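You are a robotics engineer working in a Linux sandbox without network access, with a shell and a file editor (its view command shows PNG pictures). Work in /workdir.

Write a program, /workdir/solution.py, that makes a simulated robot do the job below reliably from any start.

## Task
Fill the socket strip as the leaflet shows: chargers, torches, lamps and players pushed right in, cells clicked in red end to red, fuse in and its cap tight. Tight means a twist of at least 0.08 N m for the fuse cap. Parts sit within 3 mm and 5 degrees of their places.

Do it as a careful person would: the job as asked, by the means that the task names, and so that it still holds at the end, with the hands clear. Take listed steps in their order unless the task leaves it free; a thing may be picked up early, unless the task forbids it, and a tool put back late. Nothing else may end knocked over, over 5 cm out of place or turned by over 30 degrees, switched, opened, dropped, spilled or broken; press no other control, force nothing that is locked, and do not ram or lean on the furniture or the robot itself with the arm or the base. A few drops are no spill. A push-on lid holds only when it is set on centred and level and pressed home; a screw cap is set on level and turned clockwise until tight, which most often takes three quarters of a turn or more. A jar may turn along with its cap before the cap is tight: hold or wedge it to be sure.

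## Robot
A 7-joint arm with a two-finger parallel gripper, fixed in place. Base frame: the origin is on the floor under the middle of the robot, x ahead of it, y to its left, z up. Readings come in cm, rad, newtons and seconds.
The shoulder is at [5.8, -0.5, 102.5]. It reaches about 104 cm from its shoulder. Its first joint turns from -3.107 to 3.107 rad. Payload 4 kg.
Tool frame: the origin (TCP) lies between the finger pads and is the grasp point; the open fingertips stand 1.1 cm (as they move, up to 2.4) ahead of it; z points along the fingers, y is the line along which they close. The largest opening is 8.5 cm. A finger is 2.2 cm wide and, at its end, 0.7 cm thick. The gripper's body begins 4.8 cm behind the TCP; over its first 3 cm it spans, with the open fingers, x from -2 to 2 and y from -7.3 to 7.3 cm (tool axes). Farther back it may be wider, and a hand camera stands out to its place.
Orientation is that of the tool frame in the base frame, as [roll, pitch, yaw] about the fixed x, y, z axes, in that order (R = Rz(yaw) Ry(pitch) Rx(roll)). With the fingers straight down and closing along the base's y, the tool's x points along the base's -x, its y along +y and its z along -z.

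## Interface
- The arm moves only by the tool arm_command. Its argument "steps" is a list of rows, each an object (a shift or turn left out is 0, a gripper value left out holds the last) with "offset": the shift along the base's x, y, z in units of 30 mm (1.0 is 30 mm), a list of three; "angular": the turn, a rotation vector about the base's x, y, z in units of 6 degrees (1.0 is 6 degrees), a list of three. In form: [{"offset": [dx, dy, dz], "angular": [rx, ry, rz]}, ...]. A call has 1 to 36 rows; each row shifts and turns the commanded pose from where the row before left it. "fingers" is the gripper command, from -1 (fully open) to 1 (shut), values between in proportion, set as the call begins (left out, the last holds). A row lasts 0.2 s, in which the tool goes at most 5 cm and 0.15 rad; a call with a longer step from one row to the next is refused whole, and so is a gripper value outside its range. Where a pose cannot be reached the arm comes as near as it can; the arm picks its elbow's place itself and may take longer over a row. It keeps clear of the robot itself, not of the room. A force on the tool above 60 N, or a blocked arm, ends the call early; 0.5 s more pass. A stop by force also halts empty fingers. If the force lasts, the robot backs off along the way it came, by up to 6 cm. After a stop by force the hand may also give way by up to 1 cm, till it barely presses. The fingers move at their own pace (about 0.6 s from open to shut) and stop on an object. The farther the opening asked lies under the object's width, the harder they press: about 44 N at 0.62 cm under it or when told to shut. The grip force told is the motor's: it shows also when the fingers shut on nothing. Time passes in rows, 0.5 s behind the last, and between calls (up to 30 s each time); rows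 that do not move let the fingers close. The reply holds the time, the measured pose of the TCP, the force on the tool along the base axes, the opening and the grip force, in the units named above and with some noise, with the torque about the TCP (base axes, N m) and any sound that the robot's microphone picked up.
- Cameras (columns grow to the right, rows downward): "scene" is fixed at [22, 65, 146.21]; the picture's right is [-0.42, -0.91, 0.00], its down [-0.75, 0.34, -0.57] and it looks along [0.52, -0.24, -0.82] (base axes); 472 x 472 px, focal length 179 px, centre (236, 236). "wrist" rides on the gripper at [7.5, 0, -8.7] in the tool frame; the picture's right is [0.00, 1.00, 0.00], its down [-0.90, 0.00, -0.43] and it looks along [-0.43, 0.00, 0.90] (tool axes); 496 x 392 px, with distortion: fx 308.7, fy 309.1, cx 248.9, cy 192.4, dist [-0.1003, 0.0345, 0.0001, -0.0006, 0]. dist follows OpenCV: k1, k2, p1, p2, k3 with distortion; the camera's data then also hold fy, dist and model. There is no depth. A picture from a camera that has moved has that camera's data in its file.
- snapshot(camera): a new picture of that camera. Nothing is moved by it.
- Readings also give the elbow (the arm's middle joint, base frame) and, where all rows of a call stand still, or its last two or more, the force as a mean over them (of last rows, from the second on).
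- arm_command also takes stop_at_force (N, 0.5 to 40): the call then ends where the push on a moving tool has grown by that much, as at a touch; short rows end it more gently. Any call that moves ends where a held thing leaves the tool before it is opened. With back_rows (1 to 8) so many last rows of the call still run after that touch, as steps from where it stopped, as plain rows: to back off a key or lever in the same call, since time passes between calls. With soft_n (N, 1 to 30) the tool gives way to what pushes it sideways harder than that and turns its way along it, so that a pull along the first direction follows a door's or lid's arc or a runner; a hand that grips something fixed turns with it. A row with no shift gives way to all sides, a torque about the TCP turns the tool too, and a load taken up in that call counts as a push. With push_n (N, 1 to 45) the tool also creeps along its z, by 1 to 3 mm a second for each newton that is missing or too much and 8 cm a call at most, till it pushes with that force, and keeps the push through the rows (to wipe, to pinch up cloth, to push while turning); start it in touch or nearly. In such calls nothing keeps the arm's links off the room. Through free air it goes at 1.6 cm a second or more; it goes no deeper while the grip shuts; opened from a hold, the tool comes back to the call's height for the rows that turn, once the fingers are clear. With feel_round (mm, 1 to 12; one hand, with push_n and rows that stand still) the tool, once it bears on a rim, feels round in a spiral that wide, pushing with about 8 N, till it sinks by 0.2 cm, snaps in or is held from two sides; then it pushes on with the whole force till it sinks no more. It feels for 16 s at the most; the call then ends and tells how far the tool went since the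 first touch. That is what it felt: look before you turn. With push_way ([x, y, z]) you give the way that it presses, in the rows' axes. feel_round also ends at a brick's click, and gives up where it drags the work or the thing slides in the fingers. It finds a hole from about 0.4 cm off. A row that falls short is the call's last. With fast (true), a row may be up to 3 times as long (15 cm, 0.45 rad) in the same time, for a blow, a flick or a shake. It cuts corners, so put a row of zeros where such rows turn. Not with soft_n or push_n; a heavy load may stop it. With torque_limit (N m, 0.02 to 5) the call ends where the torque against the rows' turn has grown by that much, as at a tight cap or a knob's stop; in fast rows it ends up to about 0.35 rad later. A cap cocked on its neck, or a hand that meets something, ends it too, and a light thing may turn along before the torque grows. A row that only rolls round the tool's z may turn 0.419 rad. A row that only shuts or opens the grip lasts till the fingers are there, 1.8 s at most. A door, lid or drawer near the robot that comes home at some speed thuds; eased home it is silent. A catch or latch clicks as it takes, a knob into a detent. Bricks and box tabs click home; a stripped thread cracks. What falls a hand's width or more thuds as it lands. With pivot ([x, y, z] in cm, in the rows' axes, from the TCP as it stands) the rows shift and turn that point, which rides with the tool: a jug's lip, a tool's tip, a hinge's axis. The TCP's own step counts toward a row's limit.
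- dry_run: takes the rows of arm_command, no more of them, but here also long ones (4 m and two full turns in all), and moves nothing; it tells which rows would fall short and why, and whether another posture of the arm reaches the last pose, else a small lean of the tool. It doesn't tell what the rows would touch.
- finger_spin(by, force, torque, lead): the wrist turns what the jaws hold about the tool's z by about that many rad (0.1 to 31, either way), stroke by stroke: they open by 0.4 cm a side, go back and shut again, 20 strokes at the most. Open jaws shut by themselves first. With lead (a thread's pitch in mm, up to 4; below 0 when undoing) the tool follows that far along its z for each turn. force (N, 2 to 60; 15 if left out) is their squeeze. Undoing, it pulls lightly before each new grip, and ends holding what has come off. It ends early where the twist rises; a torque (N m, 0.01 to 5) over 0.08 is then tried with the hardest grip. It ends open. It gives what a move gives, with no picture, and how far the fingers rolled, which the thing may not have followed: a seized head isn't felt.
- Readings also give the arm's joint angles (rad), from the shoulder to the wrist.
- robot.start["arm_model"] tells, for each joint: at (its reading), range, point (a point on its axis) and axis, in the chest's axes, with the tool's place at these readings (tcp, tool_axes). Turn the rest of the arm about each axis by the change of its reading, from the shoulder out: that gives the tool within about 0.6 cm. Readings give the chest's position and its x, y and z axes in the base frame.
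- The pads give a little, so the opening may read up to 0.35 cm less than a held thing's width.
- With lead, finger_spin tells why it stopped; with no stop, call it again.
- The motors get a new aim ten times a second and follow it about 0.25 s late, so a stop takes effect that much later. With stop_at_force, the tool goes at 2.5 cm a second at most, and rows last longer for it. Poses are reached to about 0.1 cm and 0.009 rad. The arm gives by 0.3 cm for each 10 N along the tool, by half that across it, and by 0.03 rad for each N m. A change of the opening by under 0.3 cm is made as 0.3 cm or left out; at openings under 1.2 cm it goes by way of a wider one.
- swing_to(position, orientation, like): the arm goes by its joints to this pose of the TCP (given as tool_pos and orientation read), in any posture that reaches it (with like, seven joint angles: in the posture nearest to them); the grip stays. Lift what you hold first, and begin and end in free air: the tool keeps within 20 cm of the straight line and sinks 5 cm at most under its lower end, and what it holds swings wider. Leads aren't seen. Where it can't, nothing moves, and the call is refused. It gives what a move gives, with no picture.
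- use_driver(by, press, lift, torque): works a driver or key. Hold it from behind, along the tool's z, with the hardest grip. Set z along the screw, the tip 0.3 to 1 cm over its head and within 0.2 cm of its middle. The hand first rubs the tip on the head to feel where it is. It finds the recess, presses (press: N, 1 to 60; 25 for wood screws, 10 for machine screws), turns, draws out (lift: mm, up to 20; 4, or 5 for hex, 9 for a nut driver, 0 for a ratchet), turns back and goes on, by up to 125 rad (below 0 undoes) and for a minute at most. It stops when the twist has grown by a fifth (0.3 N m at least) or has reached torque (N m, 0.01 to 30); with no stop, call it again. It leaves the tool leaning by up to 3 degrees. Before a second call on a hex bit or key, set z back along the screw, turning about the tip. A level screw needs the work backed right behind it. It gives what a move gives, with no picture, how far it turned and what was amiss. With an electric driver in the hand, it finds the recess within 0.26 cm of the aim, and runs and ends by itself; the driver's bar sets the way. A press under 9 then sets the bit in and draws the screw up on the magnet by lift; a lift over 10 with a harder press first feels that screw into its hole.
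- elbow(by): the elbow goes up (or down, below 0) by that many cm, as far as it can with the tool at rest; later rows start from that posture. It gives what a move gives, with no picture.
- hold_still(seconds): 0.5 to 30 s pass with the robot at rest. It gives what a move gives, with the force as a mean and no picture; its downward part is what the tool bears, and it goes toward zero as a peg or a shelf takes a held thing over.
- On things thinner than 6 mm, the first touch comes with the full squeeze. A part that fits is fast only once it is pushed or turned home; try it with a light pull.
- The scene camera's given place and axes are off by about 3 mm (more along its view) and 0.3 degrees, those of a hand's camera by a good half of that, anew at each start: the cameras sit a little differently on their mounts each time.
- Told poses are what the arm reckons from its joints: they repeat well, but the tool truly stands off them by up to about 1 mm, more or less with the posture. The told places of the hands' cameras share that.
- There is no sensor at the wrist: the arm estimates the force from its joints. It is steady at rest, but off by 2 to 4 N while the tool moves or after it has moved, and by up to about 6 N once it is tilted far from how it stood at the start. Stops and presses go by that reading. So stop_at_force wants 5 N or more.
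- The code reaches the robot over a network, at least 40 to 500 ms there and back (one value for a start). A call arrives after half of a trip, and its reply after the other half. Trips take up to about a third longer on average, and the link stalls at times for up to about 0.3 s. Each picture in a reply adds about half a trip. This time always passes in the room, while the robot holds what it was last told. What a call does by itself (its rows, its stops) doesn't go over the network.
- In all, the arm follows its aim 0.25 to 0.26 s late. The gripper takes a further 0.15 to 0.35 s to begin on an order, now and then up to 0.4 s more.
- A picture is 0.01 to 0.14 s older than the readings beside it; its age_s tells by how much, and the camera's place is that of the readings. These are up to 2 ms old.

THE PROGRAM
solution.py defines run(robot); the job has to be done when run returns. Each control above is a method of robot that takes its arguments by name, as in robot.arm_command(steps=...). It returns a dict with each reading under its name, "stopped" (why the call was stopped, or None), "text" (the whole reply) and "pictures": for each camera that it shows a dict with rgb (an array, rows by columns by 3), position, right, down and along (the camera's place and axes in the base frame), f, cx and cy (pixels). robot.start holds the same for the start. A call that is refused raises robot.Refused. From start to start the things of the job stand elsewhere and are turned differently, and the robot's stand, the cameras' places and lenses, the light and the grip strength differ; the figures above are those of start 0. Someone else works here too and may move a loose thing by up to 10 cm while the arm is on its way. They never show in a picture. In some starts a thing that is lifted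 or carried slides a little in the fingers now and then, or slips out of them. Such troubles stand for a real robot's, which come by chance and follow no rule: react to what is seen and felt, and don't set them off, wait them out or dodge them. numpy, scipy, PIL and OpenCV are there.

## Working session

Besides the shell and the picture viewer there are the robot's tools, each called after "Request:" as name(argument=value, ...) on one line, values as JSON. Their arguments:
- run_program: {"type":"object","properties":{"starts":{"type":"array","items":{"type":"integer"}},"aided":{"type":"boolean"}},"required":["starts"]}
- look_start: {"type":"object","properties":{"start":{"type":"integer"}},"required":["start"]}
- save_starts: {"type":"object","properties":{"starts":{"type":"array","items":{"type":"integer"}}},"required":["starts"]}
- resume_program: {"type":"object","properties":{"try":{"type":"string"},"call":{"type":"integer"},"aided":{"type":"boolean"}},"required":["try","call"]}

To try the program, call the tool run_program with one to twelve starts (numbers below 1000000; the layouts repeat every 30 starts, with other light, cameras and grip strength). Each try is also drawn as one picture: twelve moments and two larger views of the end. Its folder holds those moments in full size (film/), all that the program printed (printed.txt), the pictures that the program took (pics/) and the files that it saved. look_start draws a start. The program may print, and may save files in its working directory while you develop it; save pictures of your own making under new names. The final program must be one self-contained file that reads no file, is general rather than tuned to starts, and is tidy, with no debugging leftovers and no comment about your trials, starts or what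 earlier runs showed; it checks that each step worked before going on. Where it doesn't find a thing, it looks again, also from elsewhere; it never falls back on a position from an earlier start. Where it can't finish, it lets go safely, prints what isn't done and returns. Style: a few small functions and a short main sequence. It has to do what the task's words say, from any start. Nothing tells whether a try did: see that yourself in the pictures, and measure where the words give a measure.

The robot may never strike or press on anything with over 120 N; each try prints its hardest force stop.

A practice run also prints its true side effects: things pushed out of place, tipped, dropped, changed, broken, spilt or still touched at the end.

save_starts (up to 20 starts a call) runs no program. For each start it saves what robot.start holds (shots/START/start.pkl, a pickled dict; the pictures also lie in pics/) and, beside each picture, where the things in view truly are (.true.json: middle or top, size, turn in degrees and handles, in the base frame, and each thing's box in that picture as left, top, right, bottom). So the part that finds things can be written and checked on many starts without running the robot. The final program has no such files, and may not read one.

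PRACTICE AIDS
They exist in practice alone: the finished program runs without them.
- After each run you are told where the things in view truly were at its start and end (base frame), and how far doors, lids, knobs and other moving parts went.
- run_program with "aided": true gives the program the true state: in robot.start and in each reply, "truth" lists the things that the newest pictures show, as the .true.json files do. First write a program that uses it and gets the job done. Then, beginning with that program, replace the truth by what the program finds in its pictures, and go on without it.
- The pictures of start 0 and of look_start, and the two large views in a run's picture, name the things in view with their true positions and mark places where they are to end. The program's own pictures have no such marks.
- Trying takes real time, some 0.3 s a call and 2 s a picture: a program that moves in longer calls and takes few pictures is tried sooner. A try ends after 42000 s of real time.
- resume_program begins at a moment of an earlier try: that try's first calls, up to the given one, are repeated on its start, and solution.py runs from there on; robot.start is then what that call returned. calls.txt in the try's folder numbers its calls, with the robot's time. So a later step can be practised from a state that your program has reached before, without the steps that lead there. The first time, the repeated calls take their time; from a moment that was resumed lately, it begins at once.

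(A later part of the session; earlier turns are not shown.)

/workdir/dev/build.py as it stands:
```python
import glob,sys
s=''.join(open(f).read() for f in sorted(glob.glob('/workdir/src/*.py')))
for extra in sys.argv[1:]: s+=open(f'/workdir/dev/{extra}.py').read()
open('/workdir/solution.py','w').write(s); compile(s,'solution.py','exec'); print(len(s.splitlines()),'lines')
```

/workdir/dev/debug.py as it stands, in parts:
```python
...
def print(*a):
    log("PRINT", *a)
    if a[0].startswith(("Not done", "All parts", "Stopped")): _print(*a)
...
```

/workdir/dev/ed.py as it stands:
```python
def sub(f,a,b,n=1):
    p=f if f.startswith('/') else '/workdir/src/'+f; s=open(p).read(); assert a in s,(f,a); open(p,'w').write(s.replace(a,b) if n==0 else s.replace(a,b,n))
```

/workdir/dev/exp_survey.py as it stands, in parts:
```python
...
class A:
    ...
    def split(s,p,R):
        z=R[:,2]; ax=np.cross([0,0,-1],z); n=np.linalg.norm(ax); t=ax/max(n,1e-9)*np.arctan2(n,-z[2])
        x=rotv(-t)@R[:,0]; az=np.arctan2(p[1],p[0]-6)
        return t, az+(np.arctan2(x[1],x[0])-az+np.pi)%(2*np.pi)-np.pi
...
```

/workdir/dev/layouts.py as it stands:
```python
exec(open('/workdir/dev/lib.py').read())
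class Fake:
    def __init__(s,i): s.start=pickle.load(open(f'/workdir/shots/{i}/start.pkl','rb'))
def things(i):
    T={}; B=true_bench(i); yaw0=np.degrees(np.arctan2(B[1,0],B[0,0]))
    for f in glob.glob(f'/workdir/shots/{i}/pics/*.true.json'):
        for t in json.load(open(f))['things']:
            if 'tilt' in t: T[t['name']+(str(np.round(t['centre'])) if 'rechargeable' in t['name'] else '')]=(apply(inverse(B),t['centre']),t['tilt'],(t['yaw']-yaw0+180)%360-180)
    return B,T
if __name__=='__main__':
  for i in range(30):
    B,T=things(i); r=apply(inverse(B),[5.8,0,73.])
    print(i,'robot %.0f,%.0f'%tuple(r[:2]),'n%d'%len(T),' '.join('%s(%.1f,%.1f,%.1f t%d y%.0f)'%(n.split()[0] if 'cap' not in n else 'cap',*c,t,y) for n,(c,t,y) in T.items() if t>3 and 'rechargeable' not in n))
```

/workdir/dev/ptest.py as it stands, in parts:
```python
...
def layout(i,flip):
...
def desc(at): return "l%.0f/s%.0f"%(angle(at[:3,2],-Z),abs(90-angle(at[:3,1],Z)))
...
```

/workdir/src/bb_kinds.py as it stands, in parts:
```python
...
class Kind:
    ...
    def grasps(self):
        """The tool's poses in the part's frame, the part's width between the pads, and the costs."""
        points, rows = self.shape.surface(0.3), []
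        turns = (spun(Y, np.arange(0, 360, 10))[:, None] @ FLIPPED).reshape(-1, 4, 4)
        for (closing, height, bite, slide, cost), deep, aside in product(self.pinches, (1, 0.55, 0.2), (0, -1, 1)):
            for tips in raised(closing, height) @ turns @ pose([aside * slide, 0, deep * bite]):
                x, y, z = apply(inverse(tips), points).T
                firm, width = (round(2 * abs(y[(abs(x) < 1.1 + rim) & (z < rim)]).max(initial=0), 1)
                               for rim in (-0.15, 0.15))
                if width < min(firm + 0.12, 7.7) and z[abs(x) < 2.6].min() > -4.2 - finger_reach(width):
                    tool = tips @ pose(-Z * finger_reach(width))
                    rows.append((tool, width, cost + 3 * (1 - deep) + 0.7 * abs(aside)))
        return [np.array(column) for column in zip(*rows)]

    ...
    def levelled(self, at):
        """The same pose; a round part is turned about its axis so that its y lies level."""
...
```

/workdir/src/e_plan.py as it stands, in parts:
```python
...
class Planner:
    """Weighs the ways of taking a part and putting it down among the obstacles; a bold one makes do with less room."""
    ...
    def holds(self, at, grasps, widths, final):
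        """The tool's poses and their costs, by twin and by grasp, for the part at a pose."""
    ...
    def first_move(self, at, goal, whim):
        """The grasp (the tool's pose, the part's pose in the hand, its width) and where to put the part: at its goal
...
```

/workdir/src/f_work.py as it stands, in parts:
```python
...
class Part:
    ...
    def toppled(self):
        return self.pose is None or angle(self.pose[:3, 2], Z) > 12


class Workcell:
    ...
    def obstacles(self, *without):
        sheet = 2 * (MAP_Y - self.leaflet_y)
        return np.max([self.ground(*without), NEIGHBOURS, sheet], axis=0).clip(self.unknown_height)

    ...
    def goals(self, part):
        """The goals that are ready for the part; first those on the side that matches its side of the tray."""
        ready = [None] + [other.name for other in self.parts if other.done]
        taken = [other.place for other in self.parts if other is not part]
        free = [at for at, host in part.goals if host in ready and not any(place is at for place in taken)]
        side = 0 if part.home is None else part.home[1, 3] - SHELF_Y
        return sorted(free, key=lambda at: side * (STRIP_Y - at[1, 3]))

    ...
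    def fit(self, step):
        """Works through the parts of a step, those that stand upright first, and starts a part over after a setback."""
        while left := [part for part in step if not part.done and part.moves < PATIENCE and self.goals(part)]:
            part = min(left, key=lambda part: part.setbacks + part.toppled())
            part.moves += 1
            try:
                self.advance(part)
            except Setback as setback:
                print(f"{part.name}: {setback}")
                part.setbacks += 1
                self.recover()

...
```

```bash
cd /workdir && cat > dev/tbay.py <<'E'
exec(open('/workdir/dev/ptest.py').read().split("def sim")[0])
for i in range(30):
    c,steps=layout(i,0)
    for st in steps[:3]:
        for p in st: p.pose=p.place=p.goals[0][0]; p.done=True
    cells=steps[3]; bays=[g for g,_ in cells[0].goals]; g,w,own=cells[0].kind.grasps; row=[]
    for k in range(4):
        for n,p in enumerate(cells): p.pose=p.kind.levelled(bays[n])
        s=''
        for bold in (False,True):
            tools,co=Planner(c.arm,cells[0].kind,c.obstacles(cells[k]),bold).holds(bays[k],g,w,True); co=co+own
            j=np.unravel_index(co.argmin(),co.shape); s+='%4.1f %-8s'%(co.min(),desc(tools[j]) if co.min()<np.inf else '')
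        row.append(s)
    print('%2d'%i,' | '.join(row))
E
python dev/tbay.py; sed -n 1,60p src/c_vision.py
```

```text
 0  5.9 l10/s0   5.7 l15/s15  |  inf          inf          |  4.0 l0/s0    4.0 l0/s0    |  inf          inf         
 1  3.1 l0/s0    3.1 l0/s0    |  1.7 l0/s0    1.7 l0/s0    |  2.9 l0/s0    2.9 l0/s0    |  2.9 l0/s0    2.9 l0/s0   
 2  3.1 l0/s0    3.1 l0/s0    |  1.7 l0/s0    1.7 l0/s0    |  2.9 l0/s0    2.9 l0/s0    |  2.6 l0/s0    2.6 l0/s0   
 3  3.1 l0/s0    3.1 l0/s0    |  1.7 l0/s0    1.7 l0/s0    |  2.9 l0/s0    2.9 l0/s0    |  1.7 l0/s0    1.7 l0/s0   
 4  3.0 l0/s0    3.0 l0/s0    |  1.7 l0/s0    1.7 l0/s0    |  2.8 l0/s0    2.8 l0/s0    |  1.5 l0/s0    1.5 l0/s0   
 5  3.1 l0/s0    3.1 l0/s0    |  1.7 l0/s0    1.7 l0/s0    |  2.8 l0/s0    2.8 l0/s0    |  1.5 l0/s0    1.5 l0/s0   
 6  3.9 l0/s0    3.9 l0/s0    |  inf          inf          |  6.7 l15/s15  5.6 l15/s15  |  inf          inf         
 7  3.1 l0/s0    3.1 l0/s0    |  1.7 l0/s0    1.7 l0/s0    |  2.8 l0/s0    2.8 l0/s0    |  1.5 l0/s0    1.5 l0/s0   
 8  3.1 l0/s0    3.1 l0/s0    |  1.7 l0/s0    1.7 l0/s0    |  2.8 l0/s0    2.8 l0/s0    |  1.5 l0/s0    1.5 l0/s0   
 9  3.0 l0/s0    3.0 l0/s0    |  1.7 l0/s0    1.7 l0/s0    |  3.0 l0/s0    3.0 l0/s0    |  1.6 l0/s0    1.6 l0/s0   
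10  3.9 l0/s0    3.9 l0/s0    |  inf          inf          |  6.1 l10/s0   5.7 l15/s15  |  inf          inf         
11  3.0 l0/s0    3.0 l0/s0    |  1.7 l0/s0    1.7 l0/s0    |  3.0 l0/s0    3.0 l0/s0    |  1.6 l0/s0    1.6 l0/s0   
12  3.9 l0/s0    3.9 l0/s0    |  inf          inf          |  6.7 l15/s15  5.6 l15/s15  |  inf          inf         
13  3.1 l0/s0    3.1 l0/s0    |  1.7 l0/s0    1.7 l0/s0    |  2.8 l0/s0    2.8 l0/s0    |  1.5 l0/s0    1.5 l0/s0   
14  3.1 l0/s0    3.1 l0/s0    |  1.7 l0/s0    1.7 l0/s0    |  2.9 l0/s0    2.9 l0/s0    |  1.7 l0/s0    1.7 l0/s0   
15  3.1 l0/s0    3.1 l0/s0    |  1.7 l0/s0    1.7 l0/s0    |  2.8 l0/s0    2.8 l0/s0    |  1.5 l0/s0    1.5 l0/s0   
16  3.1 l0/s0    3.1 l0/s0    |  1.7 l0/s0    1.7 l0/s0    |  2.9 l0/s0    2.9 l0/s0    |  2.6 l0/s0    2.6 l0/s0   
17  3.1 l0/s0    3.1 l0/s0    |  1.7 l0/s0    1.7 l0/s0    |  2.8 l0/s0    2.8 l0/s0    |  1.5 l0/s0    1.5 l0/s0   
18  2.9 l0/s0    2.9 l0/s0    |  1.6 l0/s0    1.6 l0/s0    |  3.0 l0/s0    3.0 l0/s0    |  1.7 l0/s0    1.7 l0/s0   
19  3.9 l0/s0    3.9 l0/s0    |  inf          inf          |  6.7 l15/s15  5.6 l15/s15  |  inf          inf         
20  4.3 l0/s0    4.3 l0/s0    |  inf          inf          |  4.5 l0/s0    4.5 l0/s0    |  inf          inf         
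21  3.1 l0/s0    3.1 l0/s0    |  1.7 l0/s0    1.7 l0/s0    |  2.9 l0/s0    2.9 l0/s0    |  1.6 l0/s0    1.6 l0/s0   
22  3.0 l0/s0    3.0 l0/s0    |  1.7 l0/s0    1.7 l0/s0    |  3.0 l0/s0    3.0 l0/s0    |  1.6 l0/s0    1.6 l0/s0   
23  2.9 l0/s0    2.9 l0/s0    |  1.6 l0/s0    1.6 l0/s0    |  3.1 l0/s0    3.1 l0/s0    |  1.7 l0/s0    1.7 l0/s0   
24  3.1 l0/s0    3.1 l0/s0    |  1.7 l0/s0    1.7 l0/s0    |  2.8 l0/s0    2.8 l0/s0    |  1.5 l0/s0    1.5 l0/s0   
25  3.1 l0/s0    3.1 l0/s0    |  1.7 l0/s0    1.7 l0/s0    |  2.9 l0/s0    2.9 l0/s0    |  1.7 l0/s0    1.7 l0/s0   
26  3.1 l0/s0    3.1 l0/s0    |  1.7 l0/s0    1.7 l0/s0    |  2.9 l0/s0    2.9 l0/s0    |  1.7 l0/s0    1.7 l0/s0   
27  3.1 l0/s0    3.1 l0/s0    |  1.7 l0/s0    1.7 l0/s0    |  2.9 l0/s0    2.9 l0/s0    |  1.6 l0/s0    1.6 l0/s0   
28  3.9 l0/s0    3.9 l0/s0    |  inf          inf          |  6.7 l15/s15  5.6 l15/s15  |  inf          inf         
29  4.3 l0/s0    4.3 l0/s0    |  inf          inf          |  4.5 l0/s0    4.5 l0/s0    |  inf          inf         


# ---------------------------------------------------------------- the height map

MAP_CORNER, MAP_SIZE, MAP_STEP = np.array([-50.0, -22.0]), (1050, 540), 0.1
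MAP_X, MAP_Y = np.float32(np.indices(MAP_SIZE) * MAP_STEP + MAP_CORNER[:, None, None])


def map_cells(points):
    cells = ((points[..., :2] - np.float32(MAP_CORNER)) / MAP_STEP + 0.5).astype(np.int32)
    return np.clip(cells[..., 0], 0, MAP_SIZE[0] - 1), np.clip(cells[..., 1], 0, MAP_SIZE[1] - 1)


def pile(heights, shape, at, tones=None):
    """Raises the height map to the top of the shape; notes in 'tones' how bright it is from above."""
    for (colour, corners), planes in zip(shape.solids, np.split(shape.planes @ inverse(at), shape.first[1:])):
        i, j = map_cells(apply(at, corners))
        patch = np.s_[i.min():i.max() + 1, j.min():j.max() + 1]
        x, y = (np.float32(np.mgrid[patch]).T * MAP_STEP + MAP_CORNER).T
        top, bottom = np.full(x.shape, np.inf), np.full(x.shape, -np.inf)
        for a, b, c, d in planes:
            level = -(a * x + b * y + d) / np.copysign(max(abs(c), 1e-4), c)
            np.minimum(top, level, out=top) if not np.signbit(c) else np.maximum(bottom, level, out=bottom)
        higher = (top > bottom) & (top > heights[patch])
        heights[patch][higher] = top[higher]
        if tones is not None:
            tones[patch][higher] = COLOURS[colour][1][0]
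    return heights


def padded(heights, margin):
    size = 2 * int(round(margin / MAP_STEP)) + 1
    return cv2.dilate(heights, cv2.getStructuringElement(cv2.MORPH_ELLIPSE, (size, size))) + margin


def in_sight(points, eye, heights):
    """Whether the line from each point to the eye stays over the height map."""
    line = points[..., None, :] + unit(eye - points)[..., None, :] * np.geomspace(0.3, 12, 20)[:, None]
    return (line[..., 2] + 0.1 > heights[map_cells(line)]).all(-1)


# ---------------------------------------------------------------- seeing

# A colour has a spread, and runs from its lit to its shaded tint. A tint is (brightness, red over green,
# green over blue), in logarithms and relative to the white of the strip. Steel also mirrors any other tint.
COLOURS = {
    "white": (0.05, (0.15, -0.02, -0.04), (-0.6, 0.06, 0.15)),
    "grey": (0.05, (-0.3, -0.04, -0.08), (-1.15, 0.08, 0.22)),
    "black": (0.06, (-1.0, -0.04, -0.08), (-2.1, 0.15, 0.3)),
    "hole": (0.1, (-1.15, 0.0, 0.0), (-2.2, 0.16, 0.3)),
    "void": (0.15, (-2.4, 0.1, 0.2), (-2.8, 0.05, 0.1)),
    "steel": (0.09, (0.1, -0.06, -0.12), (-0.85, 0.15, 0.25)),
    "brass": (0.16, (-0.45, 0.2, 0.85), (-1.4, 0.3, 1.0)),
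    "brown": (0.06, (-0.45, 0.2, 0.22), (-1.4, 0.3, 0.5)),
    "teal": (0.14, (-0.5, -0.6, -0.09), (-1.1, -0.65, 0.05), (-1.9, -0.8, 0.15)),
    "purple": (0.11, (-0.5, 0.18, -0.5), (-1.2, 0.3, -0.48), (-1.9, 0.48, -0.7)),
    "red": (0.12, (-0.4, 0.65, -0.08), (-0.85, 1.02, 0.1), (-1.6, 0.78, 0.3)),
    "green": (0.12, (-0.4, -0.45, 0.25), (-0.85, -0.68, 0.5), (-1.6, -0.3, 0.62)),
    "blue": (0.1, (-0.55, -0.35, -0.68), (-1.4, -0.1, -0.15)),
    "pink": (0.09, (-0.1, 0.48, -0.32), (-1.05, 0.57, 0.06)),
```

```bash
cd /workdir && grep -n -B14 -A10 "did not go down" runs/043_start132/log.txt | cut -c1-260; grep -n -B10 -A12 "closed to" runs/043_start132/log.txt | cut -c1-220; cat runs/043_start132/printed.txt; grep -n "stop" runs/043_start132/calls.txt | grep -v stop_at | head
```

```text
18-  57   glimpse cell 2 0.91 at [17.93 -6.34  1.86] tilt 90 views [13, 14]
19-  57   glimpse cell 3 0.87 at [  9.43 -10.79   1.87] tilt 90 views [13, 14]
20-  57   glimpse cell 4 0.84 at [ 17.86 -10.57   1.84] tilt 90 views [13, 14]
21-  57   glimpse fuse cap 0.80 at [ 33.88 -14.11   1.09] tilt 0 views [13, 14]
22-  57   glimpse fuse 0.69 at [24.42 -8.52  2.05] tilt 0 views [13, 14]
23-  93   find fuse 0.70 at [24.38 -8.48  2.08] tilt 1 views [15, 16]
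24-  93   plan [24.6  -8.13  4.92] lean 10 slant -0 yaw 60 w 0.6 askew 0 -> goal 1.2s
25-  98   in_view 0.52 fuse at [24.38 -8.48  2.08] tilt 1 view 17
26- 104       lower True off [-0.06  0.01 -0.06] 0.1 F 0.7 J [ 0.29  0.91  0.11  1.35 -0.14  0.72  0.13]
27- 107   hold 0.42 best 0.42 at 0.2  w 0.62 at [24.39 -8.5   4.66] tilt 0 view 18
28- 115   hold 0.35 best 0.35 at 0.1  w 0.62 at [-22.37   9.42   7.46] tilt 0 view 19
29- 115   put [-22.23   9.86   7.72] lean 10 slant 0 yaw 75
30- 119       lower False off [0.04 0.07 0.96] 0.1 F 2.6 J [ 1.07  1.13  0.16  0.71 -0.07  1.15 -0.46]
31- 119       #52 arm_command z 8.67 F [0.1, 0.4, 7.5] Tz -0.06 w 0.62  {'went': [-0.05, 0.09, -0.02]}
32: 138 PRINT fuse: it did not go down into its place
33- 141   hold 0.37 best 0.37 at 0.1  w 0.62 at [-22.23   9.38   8.37] tilt 0 view 20
34- 141   put [-22.23   9.86   7.72] lean 10 slant 0 yaw 75
35- 146       lower True off [-0.01 -0.03 -0.06] 0.1 F 0.9 J [ 1.06  1.13  0.15  0.74 -0.06  1.12 -0.47]
36- 156   find fuse 0.73 at [-22.31   9.43   4.39] tilt 0 views [21, 22]
37- 156   PRESS HOME fuse False [0. 0. 0. 0. 0. 0.]
38- 166       lower False off [-0.01  0.04  1.02] 0.5 F 0.6 J [ 1.02  1.09  0.07  0.83 -0.02  1.05 -0.2 ]
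39- 171       press 8.07/5 8.03/7 8.03/9 8.01/12 end 8.05/4 
40- 180   find fuse 0.71 at [-22.31   9.47   4.4 ] tilt 0 views [23, 24]
41- 180   confirmed fuse at [-22.33   9.5    4.4 ] tilt 0
42- 180 == FIT fuse cap #80 view 24
188- 889       #465 arm_command z 9.77 F [-0.5, -0.5, 8.4] Tz 0.06 w 1.4  {'heard': 'snap'}
189- 891       press 10.19/8 9.77/8 end 9.77/2 snap
190- 907   find cell 3 1.17 at [-5.26  7.99  7.58] tilt 90 views [101, 102]
191- 907   confirmed cell 3 at [-5.32  8.    7.47] tilt 90
192- 907 == FIT cell 4 #475 view 102
193- 916   find cell 4 0.89 at [ 17.89 -10.61   1.91] tilt 90 views [103, 104]
194- 916   plan [ 17.87 -10.61   4.29] lean 0 slant 0 yaw 0 w 1.4 askew 0 -> goal 0.4s
195- 920   in_view 0.68 cell 4 at [ 17.89 -10.61   1.91] tilt 90 view 105
196- 926       lower True off [ 0.04 -0.03  0.04] 0.4 F 1.2 J [ 0.44  0.91  0.22  1.37 -0.23  0.88 -0.94]
197- 926       #486 arm_command z 4.96 F [0.9, -0.9, 5.7] Tz -0.01 w 0.0 stopped in row 1: the force on the tool passed its limit at 60 N (the  
198: 928 PRINT cell 4: the fingers closed to 0.0 cm, not 1.4 cm
199- 932 == FIT cell 4 #489 view 105
200- 932 == SURVEY #489
201- 959   glimpse green lamp 0.73 at [-28.64  -8.53   4.73] tilt 1 views [112, 113]
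202- 959   glimpse orange lamp 0.57 at [-18.62  -8.53   4.72] tilt 0 views [112, 113]
203- 959   glimpse red torch 0.60 at [-13.59  -8.54   4.11] tilt 0 views [112, 113]
204- 959   glimpse yellow torch 0.69 at [-24.6  -13.98   0.8 ] tilt 85 views [112, 113]
205- 959   glimpse blue player 0.63 at [-8.61 -8.52  3.92] tilt 0 views [112, 113]
206- 959   glimpse pink player 0.73 at [-3.63 -8.5   3.97] tilt 0 views [112, 113]
207- 959   glimpse cell 4 0.83 at [ 17.87 -10.66   1.88] tilt 91 views [112, 113]
208- 975   find cell 4 0.81 at [ 17.9  -10.69   1.89] tilt 90 views [114, 115]
209- 975   plan [ 17.59 -10.69   3.98] lean 0 slant 0 yaw 0 w 1.4 askew 0 -> goal 0.4s
210- 981   in_view 0.63 cell 4 at [ 17.9  -10.69   1.89] tilt 90 view 116
All parts are in.
```

```bash
cd /workdir && cp -r src src_old13 && cat dev/ed.py && python - <<'E'
import sys; sys.path.insert(0,'dev')
from ed import sub
sub('f_work.py','''        """Works through the parts of a step, those that stand upright first, and starts a part over after a setback."""
''','''        """Works through the parts of a step and starts a part over after a setback. Those that go farthest back come
        first, as the hand may have to lean over the places before them; next, those that stand upright."""
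''')
sub('f_work.py','''part = min(left, key=lambda part: part.setbacks + part.toppled())''','''part = min(left, key=lambda part: (-self.goals(part)[0][1, 3], part.setbacks + part.toppled()))''')
sub('bb_kinds.py','''rows.append((tool, width, cost + 3 * (1 - deep) + 0.7 * abs(aside)))''','''rows.append((tool, width, cost + 3 * (1 - deep) + 4 * (deep * bite < 0.15) + 0.7 * abs(aside)))''')
E
python dev/tbay.py | cut -c1-125 | head -14; time python dev/ptest.py "fuse$|cell" "range(30)" "(0,)"
```

```text
def sub(f,a,b,n=1):
    p=f if f.startswith('/') else '/workdir/src/'+f; s=open(p).read(); assert a in s,(f,a); open(p,'w').write(s.replace(a,b) if n==0 else s.replace(a,b,n))
 0  6.4 l10/s0   5.7 l15/s15  |  inf          inf          |  4.0 l0/s0    4.0 l0/s0    |  inf          inf         
 1  3.1 l0/s0    3.1 l0/s0    |  1.7 l0/s0    1.7 l0/s0    |  2.9 l0/s0    2.9 l0/s0    |  2.9 l0/s0    2.9 l0/s0   
 2  3.1 l0/s0    3.1 l0/s0    |  1.7 l0/s0    1.7 l0/s0    |  2.9 l0/s0    2.9 l0/s0    |  2.6 l0/s0    2.6 l0/s0   
 3  3.1 l0/s0    3.1 l0/s0    |  1.7 l0/s0    1.7 l0/s0    |  2.9 l0/s0    2.9 l0/s0    |  1.7 l0/s0    1.7 l0/s0   
 4  3.0 l0/s0    3.0 l0/s0    |  1.7 l0/s0    1.7 l0/s0    |  2.8 l0/s0    2.8 l0/s0    |  1.5 l0/s0    1.5 l0/s0   
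 5  3.1 l0/s0    3.1 l0/s0    |  1.7 l0/s0    1.7 l0/s0    |  2.8 l0/s0    2.8 l0/s0    |  1.5 l0/s0    1.5 l0/s0   
 6  3.9 l0/s0    3.9 l0/s0    |  inf          inf          |  7.3 l15/s15  5.6 l15/s15  |  inf          inf         
 7  3.1 l0/s0    3.1 l0/s0    |  1.7 l0/s0    1.7 l0/s0    |  2.8 l0/s0    2.8 l0/s0    |  1.5 l0/s0    1.5 l0/s0   
 8  3.1 l0/s0    3.1 l0/s0    |  1.7 l0/s0    1.7 l0/s0    |  2.8 l0/s0    2.8 l0/s0    |  1.5 l0/s0    1.5 l0/s0   
 9  3.0 l0/s0    3.0 l0/s0    |  1.7 l0/s0    1.7 l0/s0    |  3.0 l0/s0    3.0 l0/s0    |  1.6 l0/s0    1.6 l0/s0   
10  3.9 l0/s0    3.9 l0/s0    |  inf          inf          |  6.6 l10/s0   5.7 l15/s15  |  inf          inf         
11  3.0 l0/s0    3.0 l0/s0    |  1.7 l0/s0    1.7 l0/s0    |  3.0 l0/s0    3.0 l0/s0    |  1.6 l0/s0    1.6 l0/s0   
12  3.9 l0/s0    3.9 l0/s0    |  inf          inf          |  7.3 l15/s15  5.6 l15/s15  |  inf          inf         
13  3.1 l0/s0    3.1 l0/s0    |  1.7 l0/s0    1.7 l0/s0    |  2.8 l0/s0    2.8 l0/s0    |  1.5 l0/s0    1.5 l0/s0   
0a 
1a 
2a 
3a 
4a 
5a 
6a 
7a 
8a 
9a 
10a 
11a 
12a 
13a 
14a 
15a 
16a 
17a 
18a 
19a 
20a 
21a 
22a 
23a 
24a 
25a 
26a 
27a 
28a 
29a 
real	0m51.949s
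user	1m41.521s
sys	0m0.482s
```

```bash
cd /workdir && cat > dev/torder.py <<'E'
exec(open('/workdir/dev/ptest.py').read().split("def sim")[0])
def one(i):
    c,steps=layout(i,0); out=[]; homes={p.name:p.pose for p in c.parts}
    for si,st in enumerate(steps):
        for k,p in enumerate(st):
            if si==3: continue
            for sj,s2 in enumerate(steps):
                for n,q in enumerate(s2):
                    inn=sj<=si and q is not p and q.goals[0][1]!=p.name
                    q.pose=q.kind.levelled(q.goals[n if sj==3 else 0][0]) if inn else homes[q.name]
            pl=Planner(c.arm,p.kind,c.obstacles(p)); g,w,own=p.kind.grasps
            tools,co=pl.holds(p.goals[0][0],g,w,True); co=co+own
            try: _,place=pl.first_move(p.pose,p.goals[0][0],np.zeros); s='' if np.allclose(place,p.goals[0][0]) else '*'
            except Cramped: s='!'
            out.append('%s %4.1f%-1s'%(p.name[:3],co.min(),s))
    return '%2d '%i+' '.join(out)
if __name__=='__main__':
    with Pool(2) as pl:
        for r in pl.imap(one,range(30)): print(r,flush=True)
E
time python dev/torder.py
```

```text
 0 fus  1.5  fus  5.4  bla  3.8  tea  3.8  whi  3.3  pur  3.8  gre  2.8  blu  1.7  red  2.3  gre  5.3  pin  1.7  ora  3.2  yel  9.6*
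 1 fus  0.0  fus  0.2  bla  0.7  tea  1.7  whi  0.6  pur  1.5  gre  1.3  blu  0.6  red  0.7  gre  1.4  pin  1.5  ora  3.3  yel  1.0 
 2 fus  0.0  fus  0.2  bla  0.7  tea  1.7  whi  0.6* pur  1.5  gre  1.4  blu  0.6  red  0.6  gre  1.4  pin  1.2  ora  3.1  yel  0.7*
 3 fus  0.0  fus  0.2  bla  0.6  tea  1.7  whi  0.7* pur  1.6  gre  0.7  blu  0.7  red  0.6  gre  1.3  pin  0.8  ora  2.5  yel  0.8 
 4 fus  0.0  fus  0.2  bla  0.7  tea  1.7  whi  0.5* pur  1.4  gre  0.4  blu  0.6  red  0.7* gre  1.3  pin  0.4  ora  1.2  yel  0.6*
 5 fus  0.0  fus  0.2  bla  0.7  tea  1.7  whi  0.6* pur  1.5  gre  0.4  blu  0.6  red  0.7* gre  1.4  pin  0.4  ora  1.1  yel  0.7*
 6 fus  0.9  fus  1.8  bla  3.3  tea  3.6* whi  3.8  pur  3.8  gre  4.4  blu  1.7  red  1.7* gre  6.2  pin  2.3  ora  3.8  yel  9.6*
 7 fus  0.0  fus  0.2  bla  0.7  tea  1.7  whi  0.6  pur  1.5  gre  0.4  blu  0.6  red  0.6* gre  1.3  pin  0.4  ora  1.1  yel  0.7 
 8 fus  0.0  fus  0.2* bla  0.7  tea  1.7  whi  0.6  pur  1.5  gre  0.4  blu  0.6  red  0.7* gre  1.4  pin  0.4  ora  1.1  yel  0.7 
 9 fus  0.9  fus  1.4  bla  0.6  tea  1.7  whi  0.7  pur  1.6  gre  0.5  blu  0.8  red  0.8  gre  1.3  pin  0.6  ora  2.1  yel  0.8*
10 fus  0.9  fus  2.3  bla  3.8  tea  3.5  whi  3.3  pur  3.8  gre  2.8  blu  1.7  red  1.7* gre  6.2  pin  2.2  ora  3.8  yel  9.6*
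11 fus  0.0  fus  0.3  bla  0.5  tea  1.6  whi  0.7  pur  1.6  gre  0.5  blu  0.8  red  0.5* gre  1.3  pin  0.5  ora  1.2  yel  0.8 
12 fus  0.9  fus  1.8  bla  3.3  tea  3.5* whi  3.8  pur  3.8  gre  4.4  blu  1.7  red  1.7  gre  6.2  pin  2.3  ora  3.8  yel  9.6*
13 fus  0.0  fus  0.2  bla  0.7  tea  1.7  whi  0.6  pur  1.5  gre  0.4  blu  0.6  red  0.6  gre  1.3  pin  0.4  ora  1.1  yel  0.7*
14 fus  0.0  fus  0.2  bla  0.6  tea  1.7  whi  0.7  pur  1.6  gre  0.7  blu  0.7  red  0.6  gre  1.3  pin  0.8  ora  2.5  yel  0.8*
15 fus  0.0  fus  1.0  bla  0.7  tea  1.7  whi  0.6  pur  1.5  gre  0.4  blu  0.6  red  0.6* gre  1.3  pin  0.4  ora  1.1  yel  0.7*
16 fus  0.0  fus  0.2  bla  0.7  tea  1.7  whi  0.6  pur  1.5  gre  1.4  blu  0.7  red  0.6* gre  1.4  pin  1.2  ora  3.1  yel  0.7*
17 fus  0.0  fus  0.2  bla  0.7  tea  1.7  whi  0.6* pur  1.5  gre  0.4  blu  0.6  red  0.6  gre  1.3  pin  0.4  ora  1.1  yel  0.7 
18 fus  0.0  fus  0.2  bla  0.5  tea  1.6* whi  0.7  pur  1.7  gre  0.6  blu  0.7  red  0.5  gre  1.2  pin  0.6  ora  1.2  yel  0.9 
19 fus  0.9  fus  3.1  bla  3.3  tea  3.5  whi  3.8  pur  3.8  gre  4.4  blu  1.7  red  1.7* gre  6.2  pin  2.3  ora  3.8  yel  9.6*
20 fus  1.3  fus  4.6  bla  3.8  tea  3.8  whi  3.8  pur  3.8  gre  2.8  blu  1.7  red  1.7  gre  5.7  pin  1.7  ora  3.8  yel  9.6*
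21 fus  0.0  fus  0.2  bla  0.6  tea  1.7  whi  0.7  pur  1.6  gre  0.5  blu  0.7  red  0.6* gre  1.3  pin  0.5  ora  1.1  yel  0.7*
22 fus  0.0  fus  0.3  bla  0.5  tea  1.6  whi  0.7  pur  1.6  gre  0.5  blu  0.8  red  0.5  gre  1.3  pin  0.5  ora  1.2  yel  0.8*
23 fus  0.9  fus  1.8  bla  0.5  tea  1.6  whi  0.7  pur  1.7  gre  0.6  blu  0.7  red  0.8  gre  1.5  pin  0.6  ora  1.3  yel  0.9*
24 fus  0.0  fus  0.2  bla  0.7  tea  1.7  whi  0.6  pur  1.5  gre  0.4  blu  0.6  red  0.7  gre  1.4  pin  0.4  ora  1.1  yel  0.7 
25 fus  0.0  fus  0.2  bla  0.6  tea  1.7  whi  0.7  pur  1.6  gre  0.7  blu  0.7  red  0.6* gre  1.3  pin  0.8  ora  2.5  yel  0.8*
26 fus  0.0  fus  0.2  bla  0.6  tea  1.7* whi  0.7  pur  1.6  gre  0.7  blu  0.7  red  0.6* gre  1.3  pin  0.8  ora  2.5  yel  0.8*
27 fus  0.0  fus  0.2  bla  0.6  tea  1.7* whi  0.7  pur  1.5  gre  0.4  blu  0.7  red  0.6* gre  1.3  pin  0.5  ora  1.1  yel  0.7*
28 fus  0.9  fus  1.8  bla  3.2  tea  3.5* whi  3.8* pur  3.8  gre  4.4  blu  1.7  red  1.7* gre  6.2  pin  2.3  ora  3.8  yel  9.6*
29 fus  1.3  fus  4.6  bla  3.8  tea  3.8  whi  3.8  pur  3.8  gre  2.8  blu  1.7  red  1.7  gre  5.7  pin  1.7  ora  3.8  yel  9.6*
real	1m32.957s
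user	2m59.848s
sys	0m0.511s
```

```bash
cd /workdir && python dev/build.py debug && python -c "import ast;ast.parse(open('solution.py').read())"
```

```text
1908 lines
```

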